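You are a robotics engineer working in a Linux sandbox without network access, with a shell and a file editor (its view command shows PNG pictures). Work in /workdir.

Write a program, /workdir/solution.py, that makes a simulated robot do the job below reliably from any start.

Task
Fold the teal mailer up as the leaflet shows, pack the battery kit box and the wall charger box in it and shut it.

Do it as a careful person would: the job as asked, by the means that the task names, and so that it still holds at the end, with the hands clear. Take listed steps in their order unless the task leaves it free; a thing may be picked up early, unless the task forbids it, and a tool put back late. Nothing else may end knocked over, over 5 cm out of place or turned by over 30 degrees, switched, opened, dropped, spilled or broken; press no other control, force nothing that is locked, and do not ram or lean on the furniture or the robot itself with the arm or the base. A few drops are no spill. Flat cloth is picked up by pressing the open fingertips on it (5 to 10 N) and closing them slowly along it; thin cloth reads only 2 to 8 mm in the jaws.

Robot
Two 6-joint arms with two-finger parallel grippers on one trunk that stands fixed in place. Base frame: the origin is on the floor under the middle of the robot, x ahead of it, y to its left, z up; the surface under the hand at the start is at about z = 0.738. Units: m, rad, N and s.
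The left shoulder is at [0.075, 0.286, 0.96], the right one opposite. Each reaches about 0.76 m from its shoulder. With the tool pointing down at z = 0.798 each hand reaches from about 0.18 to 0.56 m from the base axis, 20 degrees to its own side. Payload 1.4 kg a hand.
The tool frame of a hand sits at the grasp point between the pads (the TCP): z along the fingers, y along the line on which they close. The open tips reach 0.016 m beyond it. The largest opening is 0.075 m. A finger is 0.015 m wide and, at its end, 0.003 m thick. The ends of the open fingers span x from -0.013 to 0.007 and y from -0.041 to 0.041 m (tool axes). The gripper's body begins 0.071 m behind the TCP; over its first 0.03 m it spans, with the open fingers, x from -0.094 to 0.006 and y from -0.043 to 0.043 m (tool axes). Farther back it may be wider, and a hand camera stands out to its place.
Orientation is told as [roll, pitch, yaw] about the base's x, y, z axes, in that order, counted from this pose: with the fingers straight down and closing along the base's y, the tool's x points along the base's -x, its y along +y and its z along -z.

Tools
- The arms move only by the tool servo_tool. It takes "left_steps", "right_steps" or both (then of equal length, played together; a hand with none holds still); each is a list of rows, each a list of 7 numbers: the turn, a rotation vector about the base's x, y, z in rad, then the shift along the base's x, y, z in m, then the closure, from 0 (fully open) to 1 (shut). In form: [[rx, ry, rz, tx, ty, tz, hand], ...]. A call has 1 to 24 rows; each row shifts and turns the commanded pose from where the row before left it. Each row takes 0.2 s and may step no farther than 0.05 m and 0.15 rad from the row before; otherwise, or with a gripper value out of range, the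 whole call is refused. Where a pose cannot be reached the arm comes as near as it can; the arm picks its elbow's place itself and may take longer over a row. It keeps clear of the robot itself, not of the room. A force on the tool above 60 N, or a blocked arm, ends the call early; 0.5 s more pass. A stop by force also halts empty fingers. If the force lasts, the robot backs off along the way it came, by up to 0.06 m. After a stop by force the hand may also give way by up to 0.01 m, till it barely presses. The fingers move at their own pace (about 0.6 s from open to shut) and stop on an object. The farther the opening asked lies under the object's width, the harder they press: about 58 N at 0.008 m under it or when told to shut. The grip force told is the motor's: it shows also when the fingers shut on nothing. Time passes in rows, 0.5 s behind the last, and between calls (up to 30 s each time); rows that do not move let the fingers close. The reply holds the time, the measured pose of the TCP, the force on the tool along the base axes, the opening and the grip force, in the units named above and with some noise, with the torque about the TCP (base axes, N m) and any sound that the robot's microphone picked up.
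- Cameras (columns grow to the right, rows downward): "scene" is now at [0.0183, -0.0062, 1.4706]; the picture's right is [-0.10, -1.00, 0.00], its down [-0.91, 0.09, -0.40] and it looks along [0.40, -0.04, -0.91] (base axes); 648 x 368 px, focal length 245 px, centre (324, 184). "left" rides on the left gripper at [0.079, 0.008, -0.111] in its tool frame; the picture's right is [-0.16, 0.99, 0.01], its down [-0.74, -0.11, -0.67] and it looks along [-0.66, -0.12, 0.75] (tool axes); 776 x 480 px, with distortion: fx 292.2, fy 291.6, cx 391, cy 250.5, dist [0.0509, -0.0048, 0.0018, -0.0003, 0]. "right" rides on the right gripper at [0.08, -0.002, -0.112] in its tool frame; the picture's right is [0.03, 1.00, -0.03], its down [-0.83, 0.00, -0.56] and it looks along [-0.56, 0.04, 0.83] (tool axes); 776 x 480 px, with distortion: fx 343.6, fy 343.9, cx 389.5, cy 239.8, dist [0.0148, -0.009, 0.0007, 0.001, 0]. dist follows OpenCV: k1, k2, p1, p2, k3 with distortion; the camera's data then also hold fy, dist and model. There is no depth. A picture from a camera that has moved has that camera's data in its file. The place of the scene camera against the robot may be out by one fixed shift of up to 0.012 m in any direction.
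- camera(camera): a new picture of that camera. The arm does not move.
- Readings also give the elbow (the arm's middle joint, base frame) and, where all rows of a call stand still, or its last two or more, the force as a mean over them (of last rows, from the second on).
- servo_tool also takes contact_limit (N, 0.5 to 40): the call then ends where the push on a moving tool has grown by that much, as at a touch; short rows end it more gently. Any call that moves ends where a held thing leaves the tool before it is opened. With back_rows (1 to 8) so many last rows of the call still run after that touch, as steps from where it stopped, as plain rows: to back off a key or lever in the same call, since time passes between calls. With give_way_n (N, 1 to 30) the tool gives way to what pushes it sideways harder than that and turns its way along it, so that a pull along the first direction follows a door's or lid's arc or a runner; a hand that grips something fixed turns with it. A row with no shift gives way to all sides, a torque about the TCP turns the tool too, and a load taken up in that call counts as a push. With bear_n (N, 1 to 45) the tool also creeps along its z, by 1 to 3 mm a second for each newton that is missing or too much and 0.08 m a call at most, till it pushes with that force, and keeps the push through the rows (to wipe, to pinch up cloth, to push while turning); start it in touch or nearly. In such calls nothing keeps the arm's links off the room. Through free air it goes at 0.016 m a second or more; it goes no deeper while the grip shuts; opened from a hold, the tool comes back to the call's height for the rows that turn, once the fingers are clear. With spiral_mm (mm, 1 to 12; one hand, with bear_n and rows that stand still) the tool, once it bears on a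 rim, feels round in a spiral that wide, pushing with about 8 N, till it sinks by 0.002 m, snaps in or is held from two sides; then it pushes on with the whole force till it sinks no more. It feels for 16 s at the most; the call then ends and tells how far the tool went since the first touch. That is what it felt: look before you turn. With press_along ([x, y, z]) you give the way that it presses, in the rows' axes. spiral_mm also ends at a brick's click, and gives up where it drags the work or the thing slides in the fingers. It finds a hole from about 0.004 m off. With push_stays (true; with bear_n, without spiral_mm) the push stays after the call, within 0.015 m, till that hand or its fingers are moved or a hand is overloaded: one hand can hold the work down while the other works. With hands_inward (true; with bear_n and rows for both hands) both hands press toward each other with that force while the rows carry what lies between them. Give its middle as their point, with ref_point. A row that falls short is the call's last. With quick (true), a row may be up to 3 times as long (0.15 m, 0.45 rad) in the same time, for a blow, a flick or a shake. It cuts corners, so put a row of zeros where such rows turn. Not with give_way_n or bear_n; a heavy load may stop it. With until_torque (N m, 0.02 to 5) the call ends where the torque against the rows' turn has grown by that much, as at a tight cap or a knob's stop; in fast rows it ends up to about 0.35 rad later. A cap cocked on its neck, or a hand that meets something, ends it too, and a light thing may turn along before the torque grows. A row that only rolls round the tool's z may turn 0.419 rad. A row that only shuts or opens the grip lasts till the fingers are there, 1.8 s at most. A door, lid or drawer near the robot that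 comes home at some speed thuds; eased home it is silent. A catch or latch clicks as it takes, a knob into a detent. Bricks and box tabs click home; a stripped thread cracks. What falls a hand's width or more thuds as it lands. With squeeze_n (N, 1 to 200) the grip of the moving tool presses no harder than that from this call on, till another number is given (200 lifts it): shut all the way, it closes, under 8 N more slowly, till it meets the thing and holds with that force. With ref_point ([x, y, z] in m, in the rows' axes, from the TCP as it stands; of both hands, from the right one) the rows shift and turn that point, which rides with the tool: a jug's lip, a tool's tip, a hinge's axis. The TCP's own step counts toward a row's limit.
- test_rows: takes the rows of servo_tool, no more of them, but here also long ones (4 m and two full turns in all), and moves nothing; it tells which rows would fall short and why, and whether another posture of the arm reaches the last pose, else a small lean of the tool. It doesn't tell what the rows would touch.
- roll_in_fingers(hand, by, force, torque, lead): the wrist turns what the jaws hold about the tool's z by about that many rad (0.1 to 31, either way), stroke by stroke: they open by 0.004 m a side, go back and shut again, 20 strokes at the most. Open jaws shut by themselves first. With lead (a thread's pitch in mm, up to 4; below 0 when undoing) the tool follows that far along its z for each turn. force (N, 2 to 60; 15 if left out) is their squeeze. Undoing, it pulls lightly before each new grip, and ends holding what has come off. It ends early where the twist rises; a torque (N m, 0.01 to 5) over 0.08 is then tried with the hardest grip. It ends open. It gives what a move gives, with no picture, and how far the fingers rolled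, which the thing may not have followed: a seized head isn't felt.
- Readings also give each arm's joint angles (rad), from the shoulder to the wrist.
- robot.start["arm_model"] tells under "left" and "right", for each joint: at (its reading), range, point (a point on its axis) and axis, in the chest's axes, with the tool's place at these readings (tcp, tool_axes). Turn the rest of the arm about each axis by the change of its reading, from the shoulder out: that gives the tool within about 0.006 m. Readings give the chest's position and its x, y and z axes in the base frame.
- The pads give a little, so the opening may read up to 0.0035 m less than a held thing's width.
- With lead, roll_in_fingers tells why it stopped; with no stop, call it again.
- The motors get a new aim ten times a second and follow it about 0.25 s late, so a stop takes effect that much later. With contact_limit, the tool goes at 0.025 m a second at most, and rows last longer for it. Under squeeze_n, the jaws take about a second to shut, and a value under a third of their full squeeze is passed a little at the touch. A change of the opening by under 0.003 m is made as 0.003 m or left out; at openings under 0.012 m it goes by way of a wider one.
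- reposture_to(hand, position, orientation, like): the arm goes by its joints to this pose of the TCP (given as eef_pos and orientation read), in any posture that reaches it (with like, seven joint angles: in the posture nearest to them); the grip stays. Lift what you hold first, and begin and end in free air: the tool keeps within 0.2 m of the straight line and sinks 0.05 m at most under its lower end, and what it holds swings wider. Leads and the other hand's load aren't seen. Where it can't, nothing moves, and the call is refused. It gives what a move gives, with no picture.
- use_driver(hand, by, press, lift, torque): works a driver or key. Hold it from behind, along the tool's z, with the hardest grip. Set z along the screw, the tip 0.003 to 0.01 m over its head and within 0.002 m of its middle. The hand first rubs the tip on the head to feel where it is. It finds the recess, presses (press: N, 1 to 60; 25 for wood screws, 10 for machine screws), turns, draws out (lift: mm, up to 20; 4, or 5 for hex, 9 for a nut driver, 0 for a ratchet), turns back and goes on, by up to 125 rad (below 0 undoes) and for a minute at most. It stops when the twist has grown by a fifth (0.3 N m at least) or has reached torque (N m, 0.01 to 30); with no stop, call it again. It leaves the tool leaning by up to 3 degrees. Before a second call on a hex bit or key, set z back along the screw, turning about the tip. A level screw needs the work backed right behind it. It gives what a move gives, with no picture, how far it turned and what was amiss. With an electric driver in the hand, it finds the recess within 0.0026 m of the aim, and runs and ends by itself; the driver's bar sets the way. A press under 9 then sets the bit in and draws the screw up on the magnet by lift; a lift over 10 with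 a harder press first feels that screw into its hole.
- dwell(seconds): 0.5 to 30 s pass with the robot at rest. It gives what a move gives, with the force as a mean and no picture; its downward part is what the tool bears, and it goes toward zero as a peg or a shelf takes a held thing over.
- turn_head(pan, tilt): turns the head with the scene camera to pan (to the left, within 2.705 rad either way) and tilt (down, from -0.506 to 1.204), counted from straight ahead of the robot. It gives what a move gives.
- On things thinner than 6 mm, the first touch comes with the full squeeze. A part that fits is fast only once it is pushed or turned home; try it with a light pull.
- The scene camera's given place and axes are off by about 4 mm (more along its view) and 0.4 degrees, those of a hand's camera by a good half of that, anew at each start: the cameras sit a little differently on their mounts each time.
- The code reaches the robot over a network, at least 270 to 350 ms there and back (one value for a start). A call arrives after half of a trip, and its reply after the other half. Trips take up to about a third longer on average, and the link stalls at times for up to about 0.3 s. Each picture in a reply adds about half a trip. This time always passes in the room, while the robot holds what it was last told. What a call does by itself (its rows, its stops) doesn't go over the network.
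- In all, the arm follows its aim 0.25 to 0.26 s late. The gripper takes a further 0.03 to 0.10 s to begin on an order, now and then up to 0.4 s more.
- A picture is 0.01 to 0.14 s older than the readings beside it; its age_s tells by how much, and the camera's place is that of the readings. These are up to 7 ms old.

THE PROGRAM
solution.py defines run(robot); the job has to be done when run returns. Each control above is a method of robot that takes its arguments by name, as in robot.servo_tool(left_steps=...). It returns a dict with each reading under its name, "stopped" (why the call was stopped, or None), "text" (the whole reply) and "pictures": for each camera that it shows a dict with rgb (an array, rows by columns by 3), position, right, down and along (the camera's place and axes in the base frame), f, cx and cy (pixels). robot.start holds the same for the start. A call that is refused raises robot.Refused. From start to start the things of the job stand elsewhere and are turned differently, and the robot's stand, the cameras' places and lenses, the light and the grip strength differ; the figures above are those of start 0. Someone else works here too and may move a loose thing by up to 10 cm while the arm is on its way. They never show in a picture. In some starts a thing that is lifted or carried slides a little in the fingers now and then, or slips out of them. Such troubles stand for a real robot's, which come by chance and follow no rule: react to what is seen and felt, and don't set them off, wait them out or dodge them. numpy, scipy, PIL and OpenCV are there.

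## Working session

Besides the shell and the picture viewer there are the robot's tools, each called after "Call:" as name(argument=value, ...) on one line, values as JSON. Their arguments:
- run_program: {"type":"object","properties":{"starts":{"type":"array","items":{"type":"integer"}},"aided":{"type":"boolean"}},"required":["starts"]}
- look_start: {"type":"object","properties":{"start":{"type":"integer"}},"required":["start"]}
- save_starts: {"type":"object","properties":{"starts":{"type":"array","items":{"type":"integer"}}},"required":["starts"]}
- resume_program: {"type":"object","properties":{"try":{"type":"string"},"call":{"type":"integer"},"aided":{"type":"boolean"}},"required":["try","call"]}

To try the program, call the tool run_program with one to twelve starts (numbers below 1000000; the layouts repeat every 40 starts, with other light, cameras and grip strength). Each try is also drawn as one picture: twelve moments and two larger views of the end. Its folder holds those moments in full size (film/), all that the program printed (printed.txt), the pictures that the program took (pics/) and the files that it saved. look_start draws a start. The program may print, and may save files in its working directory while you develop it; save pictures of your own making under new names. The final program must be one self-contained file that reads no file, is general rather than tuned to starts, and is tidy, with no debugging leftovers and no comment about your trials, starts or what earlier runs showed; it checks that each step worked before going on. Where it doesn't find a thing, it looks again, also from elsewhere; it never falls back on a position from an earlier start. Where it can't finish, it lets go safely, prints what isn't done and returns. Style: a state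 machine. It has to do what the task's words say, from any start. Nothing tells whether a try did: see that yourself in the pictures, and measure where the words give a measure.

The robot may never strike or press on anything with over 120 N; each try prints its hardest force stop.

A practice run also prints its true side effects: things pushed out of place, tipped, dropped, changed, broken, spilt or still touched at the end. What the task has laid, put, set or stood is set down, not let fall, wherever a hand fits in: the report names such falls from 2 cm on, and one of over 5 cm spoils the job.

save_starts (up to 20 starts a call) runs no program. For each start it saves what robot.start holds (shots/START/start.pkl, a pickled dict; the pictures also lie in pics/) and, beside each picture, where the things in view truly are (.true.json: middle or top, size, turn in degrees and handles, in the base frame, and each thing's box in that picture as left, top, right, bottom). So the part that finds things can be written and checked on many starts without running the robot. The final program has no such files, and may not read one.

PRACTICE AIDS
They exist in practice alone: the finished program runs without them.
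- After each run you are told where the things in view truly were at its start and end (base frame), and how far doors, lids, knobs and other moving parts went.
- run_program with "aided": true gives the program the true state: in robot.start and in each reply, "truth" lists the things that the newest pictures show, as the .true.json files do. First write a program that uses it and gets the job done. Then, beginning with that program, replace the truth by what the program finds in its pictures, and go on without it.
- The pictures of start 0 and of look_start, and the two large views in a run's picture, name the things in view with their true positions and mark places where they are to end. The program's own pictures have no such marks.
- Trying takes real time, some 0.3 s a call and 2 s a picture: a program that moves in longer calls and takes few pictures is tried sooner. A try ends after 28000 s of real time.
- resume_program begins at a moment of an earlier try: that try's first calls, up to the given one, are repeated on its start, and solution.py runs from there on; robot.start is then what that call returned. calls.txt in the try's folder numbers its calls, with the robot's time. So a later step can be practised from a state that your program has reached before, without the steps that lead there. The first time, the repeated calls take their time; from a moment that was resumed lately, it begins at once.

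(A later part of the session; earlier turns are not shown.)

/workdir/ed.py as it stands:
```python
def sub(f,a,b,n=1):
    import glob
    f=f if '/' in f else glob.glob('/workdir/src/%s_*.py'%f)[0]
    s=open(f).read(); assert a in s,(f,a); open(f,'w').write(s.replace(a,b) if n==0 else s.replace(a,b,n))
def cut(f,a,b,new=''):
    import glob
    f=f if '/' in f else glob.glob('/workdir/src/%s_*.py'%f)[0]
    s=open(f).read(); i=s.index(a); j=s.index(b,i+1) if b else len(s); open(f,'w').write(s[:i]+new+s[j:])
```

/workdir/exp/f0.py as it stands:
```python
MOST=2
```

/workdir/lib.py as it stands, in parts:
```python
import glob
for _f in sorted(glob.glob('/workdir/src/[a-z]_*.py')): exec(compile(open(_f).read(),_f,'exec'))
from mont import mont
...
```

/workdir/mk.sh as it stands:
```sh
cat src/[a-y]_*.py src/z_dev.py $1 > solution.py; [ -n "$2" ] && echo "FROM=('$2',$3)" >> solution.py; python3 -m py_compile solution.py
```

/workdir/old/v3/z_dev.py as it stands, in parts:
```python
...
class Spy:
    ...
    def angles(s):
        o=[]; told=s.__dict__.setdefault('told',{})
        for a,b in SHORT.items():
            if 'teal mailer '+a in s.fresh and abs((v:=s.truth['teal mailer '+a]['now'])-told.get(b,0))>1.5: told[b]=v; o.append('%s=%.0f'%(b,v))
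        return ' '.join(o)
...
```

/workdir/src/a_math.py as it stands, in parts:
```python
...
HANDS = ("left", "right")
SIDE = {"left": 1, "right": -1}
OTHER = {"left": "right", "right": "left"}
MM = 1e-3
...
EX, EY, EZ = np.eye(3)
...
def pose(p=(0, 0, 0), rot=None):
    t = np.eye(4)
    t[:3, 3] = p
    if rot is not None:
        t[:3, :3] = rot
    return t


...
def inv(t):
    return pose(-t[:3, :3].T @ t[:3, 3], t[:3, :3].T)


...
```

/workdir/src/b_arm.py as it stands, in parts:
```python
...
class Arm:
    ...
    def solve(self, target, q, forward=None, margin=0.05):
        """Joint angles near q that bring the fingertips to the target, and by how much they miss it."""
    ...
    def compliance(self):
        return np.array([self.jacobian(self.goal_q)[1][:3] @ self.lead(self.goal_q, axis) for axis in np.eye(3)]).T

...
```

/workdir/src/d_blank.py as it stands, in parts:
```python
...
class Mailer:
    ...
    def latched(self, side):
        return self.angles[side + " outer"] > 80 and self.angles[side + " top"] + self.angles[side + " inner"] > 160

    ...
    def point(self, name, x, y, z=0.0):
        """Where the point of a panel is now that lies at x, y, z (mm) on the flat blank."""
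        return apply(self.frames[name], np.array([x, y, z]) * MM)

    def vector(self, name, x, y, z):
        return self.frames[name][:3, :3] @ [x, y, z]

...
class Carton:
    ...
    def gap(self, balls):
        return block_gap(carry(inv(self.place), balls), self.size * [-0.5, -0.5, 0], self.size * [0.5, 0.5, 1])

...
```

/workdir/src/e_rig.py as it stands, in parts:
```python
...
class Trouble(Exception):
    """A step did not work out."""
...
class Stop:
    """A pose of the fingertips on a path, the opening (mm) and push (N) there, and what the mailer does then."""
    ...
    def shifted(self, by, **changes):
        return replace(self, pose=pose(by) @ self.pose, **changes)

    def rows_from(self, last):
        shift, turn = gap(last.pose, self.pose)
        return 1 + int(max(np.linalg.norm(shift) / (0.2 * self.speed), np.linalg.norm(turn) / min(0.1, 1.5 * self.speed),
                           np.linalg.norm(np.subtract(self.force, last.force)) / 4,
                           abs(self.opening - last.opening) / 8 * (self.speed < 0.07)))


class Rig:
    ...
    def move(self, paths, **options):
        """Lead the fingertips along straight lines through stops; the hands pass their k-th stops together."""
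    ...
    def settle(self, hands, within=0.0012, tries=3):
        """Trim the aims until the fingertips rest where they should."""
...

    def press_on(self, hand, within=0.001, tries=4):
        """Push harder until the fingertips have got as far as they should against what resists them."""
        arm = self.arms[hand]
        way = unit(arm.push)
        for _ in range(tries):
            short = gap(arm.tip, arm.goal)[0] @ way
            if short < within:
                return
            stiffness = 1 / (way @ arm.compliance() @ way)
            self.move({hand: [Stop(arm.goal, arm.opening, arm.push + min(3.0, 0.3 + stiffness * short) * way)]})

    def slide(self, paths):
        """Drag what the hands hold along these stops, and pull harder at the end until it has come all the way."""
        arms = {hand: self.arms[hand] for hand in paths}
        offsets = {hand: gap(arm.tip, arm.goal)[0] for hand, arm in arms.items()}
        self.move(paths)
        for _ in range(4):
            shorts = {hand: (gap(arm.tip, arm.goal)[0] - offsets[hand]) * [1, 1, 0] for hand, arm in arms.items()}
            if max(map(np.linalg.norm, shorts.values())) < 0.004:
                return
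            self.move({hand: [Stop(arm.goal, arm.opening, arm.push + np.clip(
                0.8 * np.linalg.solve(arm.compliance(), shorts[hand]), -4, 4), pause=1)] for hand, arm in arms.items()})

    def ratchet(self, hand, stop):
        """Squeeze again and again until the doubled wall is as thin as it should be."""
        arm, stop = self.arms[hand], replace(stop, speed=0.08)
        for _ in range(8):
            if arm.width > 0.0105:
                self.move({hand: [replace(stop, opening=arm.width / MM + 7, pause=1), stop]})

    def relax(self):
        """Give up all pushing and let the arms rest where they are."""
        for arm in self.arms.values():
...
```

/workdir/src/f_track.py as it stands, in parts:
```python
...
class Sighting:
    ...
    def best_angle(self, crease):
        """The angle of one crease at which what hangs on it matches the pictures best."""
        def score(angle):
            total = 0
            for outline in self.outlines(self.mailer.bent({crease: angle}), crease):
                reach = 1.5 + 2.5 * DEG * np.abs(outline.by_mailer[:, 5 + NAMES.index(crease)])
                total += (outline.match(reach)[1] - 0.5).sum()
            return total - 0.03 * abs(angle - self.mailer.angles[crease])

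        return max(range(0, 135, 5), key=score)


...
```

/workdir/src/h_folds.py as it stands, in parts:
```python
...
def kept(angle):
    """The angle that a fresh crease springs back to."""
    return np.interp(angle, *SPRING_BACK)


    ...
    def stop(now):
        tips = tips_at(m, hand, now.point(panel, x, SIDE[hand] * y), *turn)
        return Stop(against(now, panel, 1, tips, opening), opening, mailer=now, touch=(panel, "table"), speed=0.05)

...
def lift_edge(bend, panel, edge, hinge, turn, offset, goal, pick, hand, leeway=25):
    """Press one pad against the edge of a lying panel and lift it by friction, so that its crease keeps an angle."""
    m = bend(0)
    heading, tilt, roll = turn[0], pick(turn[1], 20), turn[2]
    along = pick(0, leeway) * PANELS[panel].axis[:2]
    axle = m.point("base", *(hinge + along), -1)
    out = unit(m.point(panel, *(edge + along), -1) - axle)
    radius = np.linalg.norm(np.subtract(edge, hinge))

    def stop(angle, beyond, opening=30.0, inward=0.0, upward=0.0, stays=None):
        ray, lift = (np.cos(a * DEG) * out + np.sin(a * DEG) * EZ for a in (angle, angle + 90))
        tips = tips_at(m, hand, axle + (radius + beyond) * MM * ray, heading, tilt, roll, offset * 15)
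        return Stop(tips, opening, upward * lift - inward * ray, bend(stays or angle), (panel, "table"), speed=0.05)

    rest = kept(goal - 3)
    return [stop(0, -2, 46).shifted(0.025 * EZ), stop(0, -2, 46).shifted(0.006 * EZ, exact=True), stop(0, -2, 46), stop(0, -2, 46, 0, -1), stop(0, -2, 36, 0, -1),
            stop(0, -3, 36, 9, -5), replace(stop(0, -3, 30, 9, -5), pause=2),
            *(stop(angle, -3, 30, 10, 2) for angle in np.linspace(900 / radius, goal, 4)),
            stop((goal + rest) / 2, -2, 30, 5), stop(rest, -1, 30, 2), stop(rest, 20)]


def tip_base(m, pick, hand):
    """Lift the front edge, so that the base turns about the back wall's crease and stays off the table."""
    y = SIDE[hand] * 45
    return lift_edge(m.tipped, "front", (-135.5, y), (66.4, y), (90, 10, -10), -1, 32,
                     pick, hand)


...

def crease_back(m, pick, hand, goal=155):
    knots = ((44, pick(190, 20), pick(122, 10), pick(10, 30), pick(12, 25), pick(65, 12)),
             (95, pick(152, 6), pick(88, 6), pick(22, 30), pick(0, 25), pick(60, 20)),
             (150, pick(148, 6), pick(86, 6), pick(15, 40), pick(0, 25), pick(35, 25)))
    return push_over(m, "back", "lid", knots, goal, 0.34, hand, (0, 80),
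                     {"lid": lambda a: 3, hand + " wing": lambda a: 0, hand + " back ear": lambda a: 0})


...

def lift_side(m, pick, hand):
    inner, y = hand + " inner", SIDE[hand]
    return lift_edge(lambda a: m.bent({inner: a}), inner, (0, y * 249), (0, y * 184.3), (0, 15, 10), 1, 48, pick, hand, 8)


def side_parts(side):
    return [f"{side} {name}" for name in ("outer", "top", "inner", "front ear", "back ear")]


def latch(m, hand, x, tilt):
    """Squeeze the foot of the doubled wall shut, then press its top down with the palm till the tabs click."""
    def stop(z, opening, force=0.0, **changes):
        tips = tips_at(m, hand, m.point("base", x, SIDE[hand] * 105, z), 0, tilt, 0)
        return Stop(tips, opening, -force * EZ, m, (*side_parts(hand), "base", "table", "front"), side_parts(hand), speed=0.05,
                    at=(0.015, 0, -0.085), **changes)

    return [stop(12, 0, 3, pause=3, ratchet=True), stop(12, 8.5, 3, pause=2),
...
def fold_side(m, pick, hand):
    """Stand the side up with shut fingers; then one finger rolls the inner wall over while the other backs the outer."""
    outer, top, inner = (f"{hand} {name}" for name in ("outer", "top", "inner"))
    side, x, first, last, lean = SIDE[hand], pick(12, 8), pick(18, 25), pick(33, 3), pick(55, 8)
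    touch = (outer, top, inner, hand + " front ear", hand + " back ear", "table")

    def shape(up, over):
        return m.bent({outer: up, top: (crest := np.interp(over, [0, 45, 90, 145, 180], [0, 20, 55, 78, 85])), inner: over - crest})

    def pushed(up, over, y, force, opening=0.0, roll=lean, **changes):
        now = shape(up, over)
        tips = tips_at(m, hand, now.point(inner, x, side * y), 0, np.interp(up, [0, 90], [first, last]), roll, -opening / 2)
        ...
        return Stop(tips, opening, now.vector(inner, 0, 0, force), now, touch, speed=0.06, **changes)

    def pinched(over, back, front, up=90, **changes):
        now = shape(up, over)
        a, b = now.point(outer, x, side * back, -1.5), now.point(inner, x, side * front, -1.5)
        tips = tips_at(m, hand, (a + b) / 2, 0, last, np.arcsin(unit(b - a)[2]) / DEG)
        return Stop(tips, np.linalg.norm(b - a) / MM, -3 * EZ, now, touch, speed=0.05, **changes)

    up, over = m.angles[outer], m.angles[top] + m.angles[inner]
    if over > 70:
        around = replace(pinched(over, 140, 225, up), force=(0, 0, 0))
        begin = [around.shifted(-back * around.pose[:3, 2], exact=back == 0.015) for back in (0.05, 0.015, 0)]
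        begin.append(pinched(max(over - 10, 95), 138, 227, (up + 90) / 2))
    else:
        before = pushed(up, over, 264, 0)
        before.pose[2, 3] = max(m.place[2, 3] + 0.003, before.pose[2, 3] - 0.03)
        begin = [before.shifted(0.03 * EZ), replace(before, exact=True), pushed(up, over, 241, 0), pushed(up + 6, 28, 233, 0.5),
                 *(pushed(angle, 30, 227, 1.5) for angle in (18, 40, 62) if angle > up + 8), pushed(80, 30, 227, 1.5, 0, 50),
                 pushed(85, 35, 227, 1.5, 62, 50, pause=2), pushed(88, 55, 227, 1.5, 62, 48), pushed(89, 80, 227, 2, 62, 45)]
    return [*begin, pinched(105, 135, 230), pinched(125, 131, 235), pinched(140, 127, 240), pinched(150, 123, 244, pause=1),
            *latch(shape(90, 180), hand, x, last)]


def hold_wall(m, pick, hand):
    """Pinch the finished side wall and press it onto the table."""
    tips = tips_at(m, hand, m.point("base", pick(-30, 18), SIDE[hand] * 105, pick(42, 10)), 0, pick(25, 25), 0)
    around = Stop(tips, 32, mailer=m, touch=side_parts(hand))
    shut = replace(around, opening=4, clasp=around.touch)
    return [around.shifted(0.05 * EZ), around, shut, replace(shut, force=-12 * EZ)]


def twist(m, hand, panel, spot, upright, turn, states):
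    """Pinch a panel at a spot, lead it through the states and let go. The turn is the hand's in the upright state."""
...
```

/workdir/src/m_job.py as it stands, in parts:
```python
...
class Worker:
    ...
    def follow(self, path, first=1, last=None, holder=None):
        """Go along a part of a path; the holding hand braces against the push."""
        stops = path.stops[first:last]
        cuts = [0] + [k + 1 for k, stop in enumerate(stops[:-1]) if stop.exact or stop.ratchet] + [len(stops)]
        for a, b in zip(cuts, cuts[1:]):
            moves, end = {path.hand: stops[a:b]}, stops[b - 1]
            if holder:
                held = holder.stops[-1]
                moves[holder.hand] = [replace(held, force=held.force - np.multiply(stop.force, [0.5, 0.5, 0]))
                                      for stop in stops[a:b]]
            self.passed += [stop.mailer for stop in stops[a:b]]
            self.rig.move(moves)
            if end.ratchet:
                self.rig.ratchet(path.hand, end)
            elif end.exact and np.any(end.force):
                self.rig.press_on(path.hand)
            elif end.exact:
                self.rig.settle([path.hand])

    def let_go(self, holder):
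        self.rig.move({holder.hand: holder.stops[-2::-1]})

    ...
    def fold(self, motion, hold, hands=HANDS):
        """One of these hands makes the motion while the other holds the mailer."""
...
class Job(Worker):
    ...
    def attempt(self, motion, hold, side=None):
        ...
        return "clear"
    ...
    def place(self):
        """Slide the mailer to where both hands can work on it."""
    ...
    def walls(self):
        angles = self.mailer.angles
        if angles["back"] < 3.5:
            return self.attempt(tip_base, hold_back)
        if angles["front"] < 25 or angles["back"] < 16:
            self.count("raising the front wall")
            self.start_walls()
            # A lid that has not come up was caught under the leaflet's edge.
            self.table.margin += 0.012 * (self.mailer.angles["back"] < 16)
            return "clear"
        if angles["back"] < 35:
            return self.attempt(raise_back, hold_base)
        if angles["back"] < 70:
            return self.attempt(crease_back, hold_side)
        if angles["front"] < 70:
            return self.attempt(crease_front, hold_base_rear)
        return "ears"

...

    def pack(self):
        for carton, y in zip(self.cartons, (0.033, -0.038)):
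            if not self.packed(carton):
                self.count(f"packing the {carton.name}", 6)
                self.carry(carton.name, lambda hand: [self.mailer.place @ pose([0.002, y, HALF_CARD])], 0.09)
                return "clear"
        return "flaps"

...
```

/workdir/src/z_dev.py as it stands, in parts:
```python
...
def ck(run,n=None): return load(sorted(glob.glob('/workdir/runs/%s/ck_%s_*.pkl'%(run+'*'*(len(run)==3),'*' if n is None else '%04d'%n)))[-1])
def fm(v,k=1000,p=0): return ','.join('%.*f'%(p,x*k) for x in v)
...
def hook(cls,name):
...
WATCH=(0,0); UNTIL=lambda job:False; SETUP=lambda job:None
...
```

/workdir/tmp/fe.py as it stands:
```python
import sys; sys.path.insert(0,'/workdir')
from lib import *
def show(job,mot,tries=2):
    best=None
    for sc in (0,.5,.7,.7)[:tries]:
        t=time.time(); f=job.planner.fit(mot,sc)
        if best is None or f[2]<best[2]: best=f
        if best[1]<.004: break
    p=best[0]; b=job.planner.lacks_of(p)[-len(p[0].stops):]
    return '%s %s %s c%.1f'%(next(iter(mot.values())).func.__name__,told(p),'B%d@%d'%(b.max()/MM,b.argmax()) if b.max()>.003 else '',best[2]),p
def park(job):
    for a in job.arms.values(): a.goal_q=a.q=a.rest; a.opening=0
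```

```bash
cd /workdir && cat > tmp/e1.py <<'E'
import sys; sys.path.insert(0,'/workdir')
from ed import *
sub('e',"np.linalg.norm(np.subtract(self.force, last.force)) / 4,","np.linalg.norm(np.subtract(self.force, last.force)) / min(4, 80 * self.speed),")
sub('e',"""            self.move({hand: [Stop(arm.goal, arm.opening, arm.push + np.clip(
                0.8 * np.linalg.solve(arm.compliance(), shorts[hand]), -4, 4), pause=1)] for hand, arm in arms.items()})""",
"""            self.move({hand: [Stop(arm.goal, arm.opening, arm.push + np.clip(300 * shorts[hand], -2.5, 2.5), pause=1)]
                       for hand, arm in arms.items()})""")
sub('e',"def press_on(self, hand, within=0.001, tries=4):","def press_on(self, hand, within=0.001, tries=5):")
sub('e',"""                self.move({hand: [replace(stop, opening=arm.width / MM + 7, pause=1), stop]})
""","""                self.move({hand: [replace(stop, opening=arm.width / MM + 7, pause=1), stop]})
        if arm.width < 0.005:
            raise Trouble("the side wall has slipped from the fingers")
""")
sub('/workdir/src/f_track.py',"return max(range(0, 135, 5), key=score)","return max(range(-30 if \"ear\" in crease else 0, 135, 5), key=score)")
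cut('h',"    rest = kept(goal - 3)","def tip_base",'''    rest = kept(goal - 10)
    return [stop(0, -2, 46).shifted(0.03 * EZ), stop(0, -2, 46).shifted(0.006 * EZ, exact=True), stop(0, -2, 46, 0, -1),
            stop(0, -2, 30, 0, -1), replace(stop(0, -3, 30, 10, -4), pause=2),
            replace(stop(200 / radius, -3, 30, 11, 2), speed=0.01), replace(stop(600 / radius, -3, 30, 11, 2), speed=0.02),
            *(stop(angle, -3, 30, 11, 3) for angle in np.linspace(1100 / radius, goal, 4)),
            stop((goal + rest) / 2, -2, 30, 5), stop(rest, -1, 30, 2), stop(rest, 20)]


''')
cut('h',"def lift_side","def side_parts",'''def lift_side(m, pick, hand):
    outer, top, inner = side_parts(hand)[:3]
    return lift_edge(lambda a: m.bent({outer: 0, top: 0.4 * a, inner: 0.6 * a}), inner, (0, SIDE[hand] * 250),
                     (0, SIDE[hand] * 181), (0, 15, 10), 1, 54, pick, hand, 8)


def pull_side(m, pick, hand):
    """Take an inner wall that stands up by itself and draw the outer wall off the table with it."""
    outer, top, inner = side_parts(hand)[:3]
    up, crest, over = (m.angles[name] for name in (outer, top, inner))
    return twist(m, hand, inner, (pick(0, 25), 232), m.bent({outer: 0, top: 0, inner: 90}), (0, pick(20, 25), 0),
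                 [{outer: angle, top: share * crest, inner: share * over}
                  for angle, share in ((up, 1), (45, 0.5), (65, 0.25), (86, 0), (65, 0.2), (45, 0.4))])


''')
cut('h',"    up, over = m.angles[outer], m.angles[top] + m.angles[inner]\n    if over > 70","def hold_wall",'''    up, over = m.angles[outer], m.angles[top] + m.angles[inner]
    if over > 60:
        around = replace(pinched(over, 140, 225, up), force=(0, 0, 0))
        begin = [around.shifted(-back * around.pose[:3, 2], exact=back == 0.015) for back in (0.05, 0.015, 0)]
        begin.append(pinched(max(over - 10, 95), 138, 227, (up + 90) / 2))
    else:
        under, bent = pushed(up, over, 238, 0, exact=True), max(over, 30)
        under.pose[2, 3] = max(m.place[2, 3] + 0.0015, under.pose[2, 3] - 0.01)
        before = under.shifted(m.vector("base", 0, side * 0.026, 0))
        begin = [before.shifted(0.03 * EZ, exact=False), before, under, pushed(up + 6, bent, 233, 0.5),
                 *(pushed(angle, bent, 227, 1.5) for angle in (18, 40, 62) if angle > up + 8), pushed(80, bent, 227, 1.5, 0, 50),
                 pushed(85, bent + 5, 227, 1.5, 62, 50, pause=2), pushed(88, (bent + 80) / 2, 227, 1.5, 62, 48),
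                 pushed(89, 80, 227, 2, 62, 45)]
    return [*begin, pinched(105, 135, 230), pinched(125, 131, 235), pinched(140, 127, 240), pinched(150, 123, 244, pause=1),
            *latch(shape(90, 180), hand, x, last)]


''')
sub('h','outer, top, inner = (f"{hand} {name}" for name in ("outer", "top", "inner"))','outer, top, inner = side_parts(hand)[:3]')
sub('m',"""            elif end.exact:
                self.rig.settle([path.hand])
""","""            elif end.exact:
                if np.linalg.norm(gap(self.arms[path.hand].tip, end.pose)[0]) > 0.011:
                    raise Trouble("something is in the way of the fingers")
                self.rig.settle([path.hand])
""")
cut('m','        if angles["back"] < 70:','    def pack(self)','''        if angles["back"] < 70 and max(angles[side + " back ear"] for side in HANDS) < 45:
            return self.attempt(crease_back, hold_side)
        if angles["front"] < 70 and max(angles[side + " front ear"] for side in HANDS) < 45:
            return self.attempt(crease_front, hold_base_rear)
        return "ears"

    def ears(self):
        for side in HANDS:
            for ear, motion in ((" back ear", crease_back_ear), (" front ear", twist_front_ear)):
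                if self.mailer.angles[side + ear] < 66 and self.mailer.angles[side + " outer"] < 20:
                    return self.attempt(motion, hold_side, side)
        return "sides"

    def sides(self):
        m = self.mailer
        for side in (side for side in HANDS if not m.latched(side)):
            outer, top, inner = (m.angles[name] for name in side_parts(side)[:3])
            tries = self.tries[f"{side} fold side"]
            if m.point(side + " inner", 0, SIDE[side] * 250)[2] - m.place[2, 3] < 0.01 + 0.004 * tries and outer < 30:
                return self.attempt(lift_side, hold_inside, side)
            if outer < 32 and top + inner > 60:
                return self.attempt(pull_side, hold_inside, side)
            for wall, motion in (("front", stand_front), ("back", stand_back)):
                if m.angles[wall] < 83 and self.tries["stand " + wall] <= tries and not m.latched(OTHER[side]):
                    self.tries["stand " + wall] += 1
                    self.fold(motion, hold_side, [side])
                    return "clear"
            return self.attempt(fold_side, hold_inside, side)
        return "pack"

''')
E
python3 tmp/e1.py && sh mk.sh exp/f0.py 076_start2 344 && cat lib.py | head -30
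```

```text
import glob
for _f in sorted(glob.glob('/workdir/src/[a-z]_*.py')): exec(compile(open(_f).read(),_f,'exec'))
from mont import mont
import json
def pic_of(f):
    p=json.load(open(f.replace('.png','.json'))); p['rgb']=cv2.imread(f)[...,::-1].copy(); return p
import sys
```

```bash
cd /workdir/tmp && cat > t1.py <<'E'
from fe import *
job=ck('076_start2',411); m=job.mailer; park(job)
print(show(job,{'left':partial(pull_side,m),'right':partial(hold_inside,m)})[0])
m2=m.bent({'left outer':42,'left top':10,'left inner':35})
print(show(job,{'left':partial(fold_side,m2),'right':partial(hold_inside,m2)})[0])
m2=m.bent({'left outer':51,'left top':57,'left inner':50})
print(show(job,{'left':partial(fold_side,m2),'right':partial(hold_inside,m2)})[0])
m2=m.bent({'left outer':35,'left top':30,'left inner':35})
print(show(job,{'left':partial(fold_side,m2),'right':partial(hold_inside,m2)})[0])
job=ck('076_start2',358); m=job.mailer; park(job)
for h in HANDS:
  print(show(job,{h:partial(lift_side,m),OTHER[h]:partial(hold_inside,m)})[0])
  m2=m.bent({h+' inner':10}); s,p=show(job,{h:partial(fold_side,m2),OTHER[h]:partial(hold_inside,m2)}); print(s)
  print([fm((inv(m.place)@x.pose)[:3,3]) for x in p[0].stops[:6]])
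job=ck('076_start2',209); m=job.mailer; park(job)
for h in HANDS:
  for g in (155,161):
    t=time.time(); print(g,show(job,{h:partial(crease_back,m,goal=g),OTHER[h]:partial(hold_side,m)})[0],time.time()-t)
E
python3 t1.py
```

```text
pull_side l[5,24] r[-13,35,40,28,9]  c0.5
fold_side l[12,18,32,55] r[-13,35,40,28,9]  c1.1
fold_side l[12,18,32,55] r[-13,35,40,28,9]  c1.1
fold_side l[12,18,32,55] r[-13,35,40,28,9]  c2.0
lift_side l[15,0] r[-13,35,40,28,9]  c0.2
fold_side l[12,18,32,55] r[-13,35,40,28,9]  c1.1
['12,265,31', '12,265,1', '12,239,1', '12,229,26', '12,212,53', '12,184,89']
lift_side r[15,0] l[-13,35,38,29,8]  c0.2
fold_side r[5,35,32,48] l[-14,35,38,28,8]  c2.9
['5,-266,31', '5,-266,1', '5,-240,1', '5,-231,24', '5,-214,51', '5,-184,89']
155 crease_back l[187,132,12,33,56,152,94,-7,-23,45,148,86,14,-1,35]M10@11 r[0,200,86,36]  c10.4 7.668720245361328
161 crease_back l[199,114,-14,11,68,156,93,6,-6,56,145,85,-11,2,34]M10@11 r[-2,201,89,35]  c11.7 5.583299875259399
155 crease_back r[175,128,11,27,57,151,93,11,-1,72,148,86,33,-2,35]R5@13 M9@11 l[2,199,88,36]  c9.7 5.581070423126221
161 crease_back r[178,130,-7,6,58,152,92,18,10,71,148,86,15,-1,35]M8@11 l[0,200,89,35]  c8.3 6.071842432022095
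```

```bash
cd /workdir && python3 - <<'E'
from ed import *
sub('h',"def crease_back(m, pick, hand, goal=155):","def crease_back(m, pick, hand, goal=160):")
E
sh mk.sh exp/f0.py 076_start2 344
```

```text
(no output)
```

Call:
resume_program(try="076_start2", call=344, aided=true)

```text
start 2: the program ran to its end; ended at 1320 s after 183 calls; force stops 1, the hardest at 60 N; side effects: none; picture: runs/079_start2/film.png
truly, at the start (base frame, m): teal mailer middle [0.398, 0.146, 0.751], turned -84.0 degrees; battery kit box middle [0.638, -0.102, 0.758], turned -115.0 degrees; teal mailer inside top [0.402, 0.147, 0.752], turned -84.0 degrees; wall charger box middle [0.327, -0.211, 0.763], turned 118.0 degrees; teal mailer front wall middle [0.298, 0.136, 0.751], turned to 0.0 degrees (shut 90.0, open 0.0); teal mailer left front ear middle [0.285, 0.27, 0.751], turned to -0.0 degrees (shut 90.0, open 0.0); teal mailer left outer wall middle [0.383, 0.288, 0.751], turned to 0.0 degrees (shut 90.0, open 0.0); teal mailer back wall middle [0.499, 0.156, 0.751], turned to -0.0 degrees (shut 90.0, open 0.0); teal mailer left wall top middle [0.38, 0.326, 0.751], turned to 0.0 degrees (shut 90.0, open 0.0); teal mailer left back ear middle [0.483, 0.291, 0.751], turned to 0.0 degrees (shut 90.0, open 0.0); teal mailer right front ear middle [0.313, 0.002, 0.751], turned to -0.0 degrees (shut 90.0, open 0.0); teal mailer left inner wall middle [0.376, 0.363, 0.751], turned to 0.0 degrees (shut 90.0, open 0.0); teal mailer right outer wall middle [0.413, 0.004, 0.751], turned to 0.0 degrees (shut 90.0, open 0.0); teal mailer right wall top middle [0.417, -0.034, 0.751], turned to 0.0 degrees (shut 90.0, open 0.0); teal mailer right back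 ear middle [0.511, 0.022, 0.751], turned to 0.0 degrees (shut 90.0, open 0.0); teal mailer lid middle [0.598, 0.167, 0.751], turned to -0.0 degrees (shut 90.0, open 0.0)
truly, at the end (base frame, m): teal mailer middle [0.417, 0.061, 0.751], turned -90.0 degrees; battery kit box middle [0.378, -0.477, 0.758], turned 179.0 degrees; teal mailer inside top [0.421, 0.061, 0.752], turned -90.0 degrees; wall charger box middle [0.392, -0.376, 0.763], turned 0.0 degrees; yellow cloth middle [0.294, 0.633, 0.768], its own corners [[0.373, 0.662, 0.755], [0.336, 0.591, 0.752], [0.214, 0.595, 0.75], [0.233, 0.735, 0.752]], 29% lying open; lens ring middle [0.492, -0.475, 0.765], turned -92.0 degrees; lens ring middle [0.494, -0.43, 0.765], turned -92.0 degrees; camera module middle [0.496, -0.373, 0.768], turned -92.0 degrees; loudspeaker middle [0.541, -0.48, 0.767], turned -92.0 degrees; sim reader middle [0.542, -0.43, 0.767], turned -92.0 degrees; camera module middle [0.498, -0.328, 0.768], turned -92.0 degrees; vibration motor middle [0.544, -0.377, 0.767], turned -92.0 degrees; parts carrier middle [0.554, -0.409, 0.758], turned -92.0 degrees; white tray middle [0.541, 0.643, 0.762], turned -26.0 degrees; earpiece middle [0.546, -0.33, 0.767], turned -92.0 degrees; teal mailer left lid wing middle [0.491, 0.184, 0.886], turned to -1.5 degrees (shut 90.0, open 0.0)
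truly, parts that move: teal mailer front wall turns from 90 (shut) to 0 (open) degrees: 0 at the start, 0 to 152.6 on the way, 88 at the end; teal mailer left front ear turns from 90 (shut) to 0 (open) degrees: -0 at the start, -45.8 to 157.6 on the way, 89.6 at the end; teal mailer left outer wall turns from 90 (shut) to 0 (open) degrees: 0 at the start, -3.4 to 91.8 on the way, 89.6 at the end; teal mailer back wall turns from 90 (shut) to 0 (open) degrees: -0 at the start, -0 to 149.3 on the way, 87.9 at the end; teal mailer left wall top turns from 90 (shut) to 0 (open) degrees: 0 at the start, -0.4 to 89.3 on the way, 85.4 at the end; teal mailer left back ear turns from 90 (shut) to 0 (open) degrees: 0 at the start, -30.2 to 158.6 on the way, 89.6 at the end; teal mailer right front ear turns from 90 (shut) to 0 (open) degrees: -0 at the start, -49.3 to 157.7 on the way, 84.3 at the end; teal mailer left inner wall turns from 90 (shut) to 0 (open) degrees: 0 at the start, -0.1 to 128.7 on the way, 94 at the end
```

```bash
cd /workdir && cat runs/079_start2/log.txt | cut -c1-200
```

```text
resumed /workdir/runs/076_start2/ck_0344_.pkl
344 PLAN lift_side l[15,0] r[-12,35,45,26,12]  0s
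 362 saw 0.87   lI=10(14) 0s
362 PLAN stand_back l[194,126,10,13,63] r[0,200,85,35]  0s
 376 saw 0.86   B=84 0s
376 PLAN fold_side l[12,18,32,55] r[-13,35,40,28,9]  1s
   [392] stopped in row 6 (left hand): the force on the tool passed its limit at 60 N (the readings are from after the 
In state sides: stopped in row 6 (left hand): the force on the tool passed its limit at 60 N (the readings are from after the stop); the commanded pose is now the measured one
 398 saw 0.87 @414,51/8.6  lFE=89(85) lBE=46(83) lO=58 lT=72(34) lI=36(76) 2s
 406 saw 0.85   lFE=73(85) lBE=47(82) lO=46(49) lT=72(33) lI=35(72) 1s
406 PLAN drag l[-7,42,58,13,-9] r[-17,136,1,16,10]  1s
 421 saw 0.84 @449,54/-3.6  B=77 lFE=69(84) lBE=79(82) lT=66 lI=39(71) 1s
421 PLAN drag l[0,30,38,20,-1] r[-35,122,50,35,27]  2s
 432 saw 0.84 @426,57/0.1  lFE=63(84) lI=42(71) 0s
432 PLAN stand_back l[193,128,12,16,62] r[0,200,85,35]  1s
 448 saw 0.83   B=84 lFE=64(84) lBE=87(82) lI=42(71) 0s
448 PLAN fold_side l[19,18,32,55]M3@7 r[-13,35,40,28,9]  1s
 468 saw 0.86   lid=2 lFE=64(85) lO=50 lT=67 lI=48(72) 1s
468 PLAN stand_back l[193,129,7,13,66] r[0,200,85,35]  1s
 482 saw 0.86   lFE=65(85) lBE=89(82) lI=46(72) 0s
482 PLAN fold_side l[19,18,31,55]M3@7 r[-14,35,45,27,12]  2s
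   [495] heard: click, click
 503 saw 0.83   F=88 B=88 lid=-1 lFE=64(90) lO=89 lT=73(89) lI=55(90) 1s
503 PLAN fold_side l[19,18,31,55] r[-13,35,42,27,9]  2s
 524 saw 0.84   lFE=64(90) lBE=83(90) lT=78(85) lI=55(94) 1s
Not done: left fold side did not work, so the mailer is not folded, packed and shut.
END done 527 real 444 cpu 40
```

```bash
cd /workdir && awk '($1>=376 && $1<=395)||($1>=448 && $1<=465)||($1>=482 && $1<=500)' runs/079_start2/moves.txt | cut -c1-110; cat tmp/tr.py
```

```text
379 |r -17,-35,4 e-4.0,0.2,0.0 F-1,-2,22 p0,0,-18 w0.0 q1.84
381 |l 8,264,1 e-3.9,-1.5,-0.4 F-3,-1,2 p0,0,0 w0.0 q1.77 |r -17,-35,4 e-4.3,-0.1,-0.4 F-2,-2,22 p0,0,-18 w0.0
384 |l 13,240,2 e1.0,0.3,0.6 F2,2,-2 p0,0,0 w0.0 q1.86 |r -17,-35,4 e-4.4,0.1,-0.4 F-1,-1,23 p0,0,-18 w0.0 q1.
390 |l 15,106,14 e2.5,1.2,2.2 F-4,2,6 p0,0,-3 w8.5 q2.21 |r -17,-35,4 e-4.4,-0.1,-0.7 F-1,-1,22 p0,0,-18 w0.0 
392 |l 10,101,8 e-2.2,-4.3,-87.4 F-3,1,7 p0,0,0 w15.8 q2.22 |r -12,-33,10 e0.8,2.1,5.3 F-1,-2,5 p0,0,-18 w0.0 
394 |l -43,104,83 e-5.2,3.1,-9.3 F2,1,-1 p0,0,0 w27.8 q2.29
395 |r -39,-70,89 e-1.4,1.2,-5.2 F3,2,0 p0,0,0 w0.0 q1.91
451 |r -15,-36,4 e-2.3,-0.9,0.1 F-1,-0,22 p0,0,-18 w0.0 q1.80
455 |l 12,138,51 e0.2,-0.3,-0.1 F-1,1,3 p0,0,0 w55.8 q2.44 |r -15,-36,4 e-2.3,-1.1,-0.1 F-1,-1,22 p0,0,-18 w0.
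457 |l 15,85,42 e-4.0,-19.6,30.3 F-15,11,31 p0,0,-3 w47.5 q2.19 |r -15,-36,4 e-2.1,-1.5,-0.5 F-1,-0,22 p0,0,-1
458 |l 20,105,9 e0.1,-0.4,-2.9 F-7,3,15 p0,0,-3 w8.5 q2.19 |r -15,-37,4 e-2.7,-1.8,-0.5 F-1,-1,22 p0,0,-18 w0.
461 |l 21,106,95 e1.4,1.4,-0.1 F0,-0,-2 p0,0,0 w44.0 q2.09 |r -16,-37,3 e-3.0,-1.9,-0.8 F-1,0,21 p0,0,-18 w0.0
462 |r -11,-32,38 e1.8,2.6,-1.3 F0,-0,-2 p0,0,0 w0.0 q1.76
485 |r -17,-35,4 e-3.5,-0.6,-0.3 F-1,0,20 p0,0,-18 w0.0 q1.75
489 |l 12,134,51 e0.0,-0.3,0.4 F-2,1,2 p0,0,0 w52.0 q2.43 |r -17,-36,4 e-3.7,-0.8,-0.4 F-1,0,23 p0,0,-18 w0.0 
491 |l 16,86,46 e-2.9,-18.9,33.9 F-16,9,31 p0,0,-3 w47.5 q2.16 |r -17,-36,3 e-3.0,-1.0,-0.8 F-0,1,21 p0,0,-18 
492 |l 21,105,42 e2.1,-0.1,29.6 F-15,5,31 p0,0,-3 w12.0 q2.15 |r -17,-36,3 e-2.9,-1.3,-0.8 F-1,0,21 p0,0,-18 w
493 |l 26,106,17 e6.2,0.6,5.4 F-4,2,12 p0,0,-3 w8.5 q2.16 |r -17,-36,3 e-3.4,-1.6,-0.8 F-0,0,21 p0,0,-18 w0.0 
496 |l 20,107,96 e0.7,2.1,0.8 F0,1,-2 p0,0,0 w43.7 q2.06 |r -17,-36,3 e-3.6,-1.5,-0.8 F-1,-0,22 p0,0,-18 w0.0 
497 |r -12,-35,38 e1.3,-0.4,-1.5 F-0,-0,-3 p0,0,0 w0.0 q1.73
import sys; sys.path.insert(0,'/workdir')
from lib import *
def views_of(d):
    V=[]
    for c,p,T in d['pics']:
        v=View(c,p); v.pose=T
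        if c!='scene': v.cov=np.diag(np.repeat([0.003,0.012],3)**2)
        for h,b in zip(HANDS,d['balls']):
            v.hide(b if h!=c else b[:len(FROM_TIP)+25])
        V.append(v)
    return V
def draw(s,scale=1):
    ims=[];k=0
    for o in s.outlines():
        v=o.view; a=v.rgb[...,::-1].copy(); a[v.free==0]//=2; z=1; org=np.zeros(2)
        if v.name=='scene':
            u,w=v.project(s.mailer.place[:3,3]).astype(int); org=np.maximum([u-97,w-85],0); z=4
            a=cv2.resize(a[org[1]:org[1]+120,org[0]:org[0]+194],None,fx=4,fy=4,interpolation=cv2.INTER_CUBIC)
        f,c=o.match(2.5+MM/o.pixel)
        for p,n,ff,cc,px in zip(o.uv,o.across,f,c,o.pixel):
            p=((p-org+0.5)*z-0.5); ok=cc>0.5 and abs(ff)<2.5*np.hypot(.5,.6*MM/px)
            cv2.circle(a,tuple((p*16).astype(int).tolist()),24,(0,255,255) if ok else (0,0,255),-1,cv2.LINE_AA,4)
        ims.append(a)
    return ims
if __name__=='__main__':
  ims=[]
  for f in sys.argv[1:]:
    d=pickle.load(open(f,'rb')); V=views_of(d); m=Mailer(d['place'],d['angles']); t=time.time()
    s=Sighting(V,m,np.r_[0.005,0.005,0.0005,0.002,0.004,0.03,np.full(16,5*DEG)])
    e=gap(m.place,s.mailer.place)
    tipe=[np.round((apply(c@inv(v.pose),b[0,:3])-b[0,:3]-e[0])*1000).astype(int).tolist() for v,c,b in zip(V,s.cameras,d['balls'])]
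    print(f[5:8],f[-7:-4],'%.1fs sh%.2f'%(time.time()-t,s.share()),np.round(s.counts).astype(int),e[0]*1000,'%.1f'%(e[1][2]/DEG),str(tipe).replace(' ',''),*['%s%+.0f(%.0f)'%(SHORT[TRUE[n][12:]],s.mailer.angles[n]-m.angles[n],np.sqrt(s.cov[5+NAMES.index(n),5+NAMES.index(n)])/DEG) for n in d['fresh'] if abs(s.mailer.angles[n]-m.angles[n])>3.5])
    ims+=draw(s)
  if len(ims)<7: mont(ims,'tmp/m.png',2,0.9)
```

```bash
cd /workdir && cat > exp/w1.py <<'E'
MOST=1; WATCH=(386,520,'left'); STEP=False
UNTIL=lambda job:job.rig.robot.n>380
@hook(Rig,'ratchet')
def _(old,s,*a):
    old(s,*a); globals()['STEP']=True
E
sh mk.sh exp/w1.py 079_start2 376
```

```text
(no output)
```

Call:
resume_program(try="079_start2", call=376, aided=true)

```text
start 2: the program ran to its end; ended at 995 s after 40 calls; force stops 0; side effects: none; picture: runs/080_start2/film.png
truly, at the start (base frame, m): teal mailer middle [0.398, 0.146, 0.751], turned -84.0 degrees; battery kit box middle [0.638, -0.102, 0.758], turned -115.0 degrees; teal mailer inside top [0.402, 0.147, 0.752], turned -84.0 degrees; wall charger box middle [0.327, -0.211, 0.763], turned 118.0 degrees; teal mailer front wall middle [0.298, 0.136, 0.751], turned to 0.0 degrees (shut 90.0, open 0.0); teal mailer left front ear middle [0.285, 0.27, 0.751], turned to -0.0 degrees (shut 90.0, open 0.0); teal mailer left outer wall middle [0.383, 0.288, 0.751], turned to 0.0 degrees (shut 90.0, open 0.0); teal mailer back wall middle [0.499, 0.156, 0.751], turned to -0.0 degrees (shut 90.0, open 0.0); teal mailer left wall top middle [0.38, 0.326, 0.751], turned to 0.0 degrees (shut 90.0, open 0.0); teal mailer left back ear middle [0.483, 0.291, 0.751], turned to 0.0 degrees (shut 90.0, open 0.0); teal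 mailer right front ear middle [0.313, 0.002, 0.751], turned to -0.0 degrees (shut 90.0, open 0.0); teal mailer left inner wall middle [0.376, 0.363, 0.751], turned to 0.0 degrees (shut 90.0, open 0.0); teal mailer right outer wall middle [0.413, 0.004, 0.751], turned to 0.0 degrees (shut 90.0, open 0.0); teal mailer right wall top middle [0.417, -0.034, 0.751], turned to 0.0 degrees (shut 90.0, open 0.0); teal mailer right back ear middle [0.511, 0.022, 0.751], turned to 0.0 degrees (shut 90.0, open 0.0); teal mailer lid middle [0.598, 0.167, 0.751], turned to -0.0 degrees (shut 90.0, open 0.0)
truly, at the end (base frame, m): teal mailer middle [0.418, 0.051, 0.751], turned -90.0 degrees; battery kit box middle [0.378, -0.477, 0.758], turned 179.0 degrees; teal mailer inside top [0.422, 0.051, 0.752], turned -90.0 degrees; wall charger box middle [0.392, -0.376, 0.763], turned 0.0 degrees; teal mailer left lid wing middle [0.483, 0.173, 0.885], turned to 1.4 degrees (shut 90.0, open 0.0); teal mailer right lid wing middle [0.482, -0.073, 0.886], turned to 0.6 degrees (shut 90.0, open 0.0); teal mailer tuck flap middle [0.476, 0.05, 0.98], turned to 0.2 degrees (shut 90.0, open 0.0); teal mailer left wall top middle [0.419, 0.156, 0.82], turned to 90.4 degrees (shut 90.0, open 0.0); teal mailer lid middle [0.483, 0.05, 0.885], turned to 6.5 degrees (shut 90.0, open 0.0); teal mailer left outer wall middle [0.419, 0.159, 0.785], turned to 89.6 degrees (shut 90.0, open 0.0); teal mailer left inner wall middle [0.419, 0.152, 0.786], turned to 89.0 degrees (shut 90.0, open 0.0); teal mailer left back ear middle [0.457, 0.156, 0.785], turned to 89.6 degrees (shut 90.0, open 0.0); teal mailer right back ear middle [0.455, -0.059, 0.785], turned to 81.7 degrees (shut 90.0, open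 0.0); teal mailer left front ear middle [0.381, 0.156, 0.785], turned to 89.6 degrees (shut 90.0, open 0.0); teal mailer right front ear middle [0.379, -0.057, 0.785], turned to 84.7 degrees (shut 90.0, open 0.0); teal mailer right outer wall middle [0.417, -0.092, 0.751], turned to -0.2 degrees (shut 90.0, open 0.0)
truly, parts that move: teal mailer front wall turns from 90 (shut) to 0 (open) degrees: 0 at the start, 0 to 87.9 on the way, 87.9 at the end; teal mailer left front ear turns from 90 (shut) to 0 (open) degrees: -0 at the start, -0 to 103.7 on the way, 89.6 at the end; teal mailer left outer wall turns from 90 (shut) to 0 (open) degrees: 0 at the start, 0 to 91.9 on the way, 89.6 at the end; teal mailer back wall turns from 90 (shut) to 0 (open) degrees: -0 at the start, -0 to 87.5 on the way, 87.5 at the end; teal mailer left wall top turns from 90 (shut) to 0 (open) degrees: 0 at the start, -0.4 to 90.4 on the way, 90.4 at the end; teal mailer left back ear turns from 90 (shut) to 0 (open) degrees: 0 at the start, 0 to 102.6 on the way, 89.6 at the end; teal mailer right front ear turns from 90 (shut) to 0 (open) degrees: -0 at the start, -0 to 84.7 on the way, 84.7 at the end; teal mailer left inner wall turns from 90 (shut) to 0 (open) degrees: 0 at the start, 0 to 123.8 on the way, 89 at the end
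```

```bash
cd /workdir && cat runs/080_start2/log.txt | cut -c1-200; cut -c1-58 runs/080_start2/moves.txt; ls runs/080_start2/pics | grep png | tr '\n' ' '
```

```text
resumed /workdir/runs/079_start2/ck_0376_.pkl
376 PLAN fold_side l[12,18,32,55] r[-13,35,40,28,9]  1s
   391 true lFE=90 lBE=90 lO=90 lT=56 lI=124
   393 true lFE=90 lBE=90 lO=90 lT=58 lI=122
   [394] stopped in row 18 (left hand): the held thing left the tool; the commanded pose is now the measured one
   396 true lFE=90 lBE=90 lO=90 lT=70 lI=110
   [397] heard: click, click
   398 true lFE=90 lBE=90 lO=90 lT=89 lI=91
   400 true F=88 B=88 lFE=90 lBE=90 lO=90 lT=90 lI=89
   402 true F=88 B=88 lFE=90 lBE=90 lO=90 lT=90 lI=89
   404 true F=88 B=88 lFE=90 lBE=90 lO=90 lT=90 lI=89
   406 true F=88 B=88 lFE=90 lBE=90 lO=90 lT=90 lI=89
   408 true F=88 B=88 lFE=90 lBE=90 lO=90 lT=90 lI=89
 416 saw 0.80   F=88 lFE=83(90) lBE=81(90) lO=91 lT=114(90) lI=53(89) 2s
END clear 416 real 95 cpu 6
379 |r -17,-35,4 e-4.3,0.2,-0.3 F-1,-3,22 p0,0,-18 w0.0 q1
381 |l 8,264,1 e-4.0,-1.2,-0.4 F-3,-2,2 p0,0,0 w0.0 q1.78 
385 |l 11,237,3 e-0.9,-2.0,1.1 F2,2,-2 p0,0,0 w0.0 q1.86 |
390 |l 15,105,16 e2.9,0.4,4.4 F-5,3,7 p0,0,-3 w8.5 q2.21 |
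392 |l 15,105,12 e2.4,0.5,0.5 F-3,2,4 p0,0,-3 w8.8 q2.21 |
395 |l 9,99,3 e-3.2,-5.7,-8.5 F-8,2,47 p0,0,-42 w9.2 q2.23
397 |l 10,98,1 e-2.1,-6.7,-9.2 F-5,-0,47 p0,0,-42 w16.0 q2
399 |l 12,103,6 e-0.2,-1.7,-7.0 F2,-0,-1 p0,0,0 w16.3 q2.2
401 |l 12,102,6 e-0.5,-2.6,-7.1 F-0,1,-2 p0,0,0 w44.2 q2.2
403 |l 4,106,84 e-7.8,1.4,-10.8 F0,-1,-2 p0,0,0 w44.2 q2.1
405 |r -15,-36,4 e-2.2,-1.5,0.2 F2,-0,4 p0,0,0 w0.0 q1.84
407 |r -15,-32,33 e-2.1,2.5,-5.8 F0,1,-2 p0,0,0 w0.0 q1.81
434_scene.png 436_scene.png 449_left.png 451_left.png 454_left.png 456_left.png 458_left.png 461_left.png 463_left.png 465_left.png 467_left.png 473_left.png 474_right.png 475_scene.png 
```

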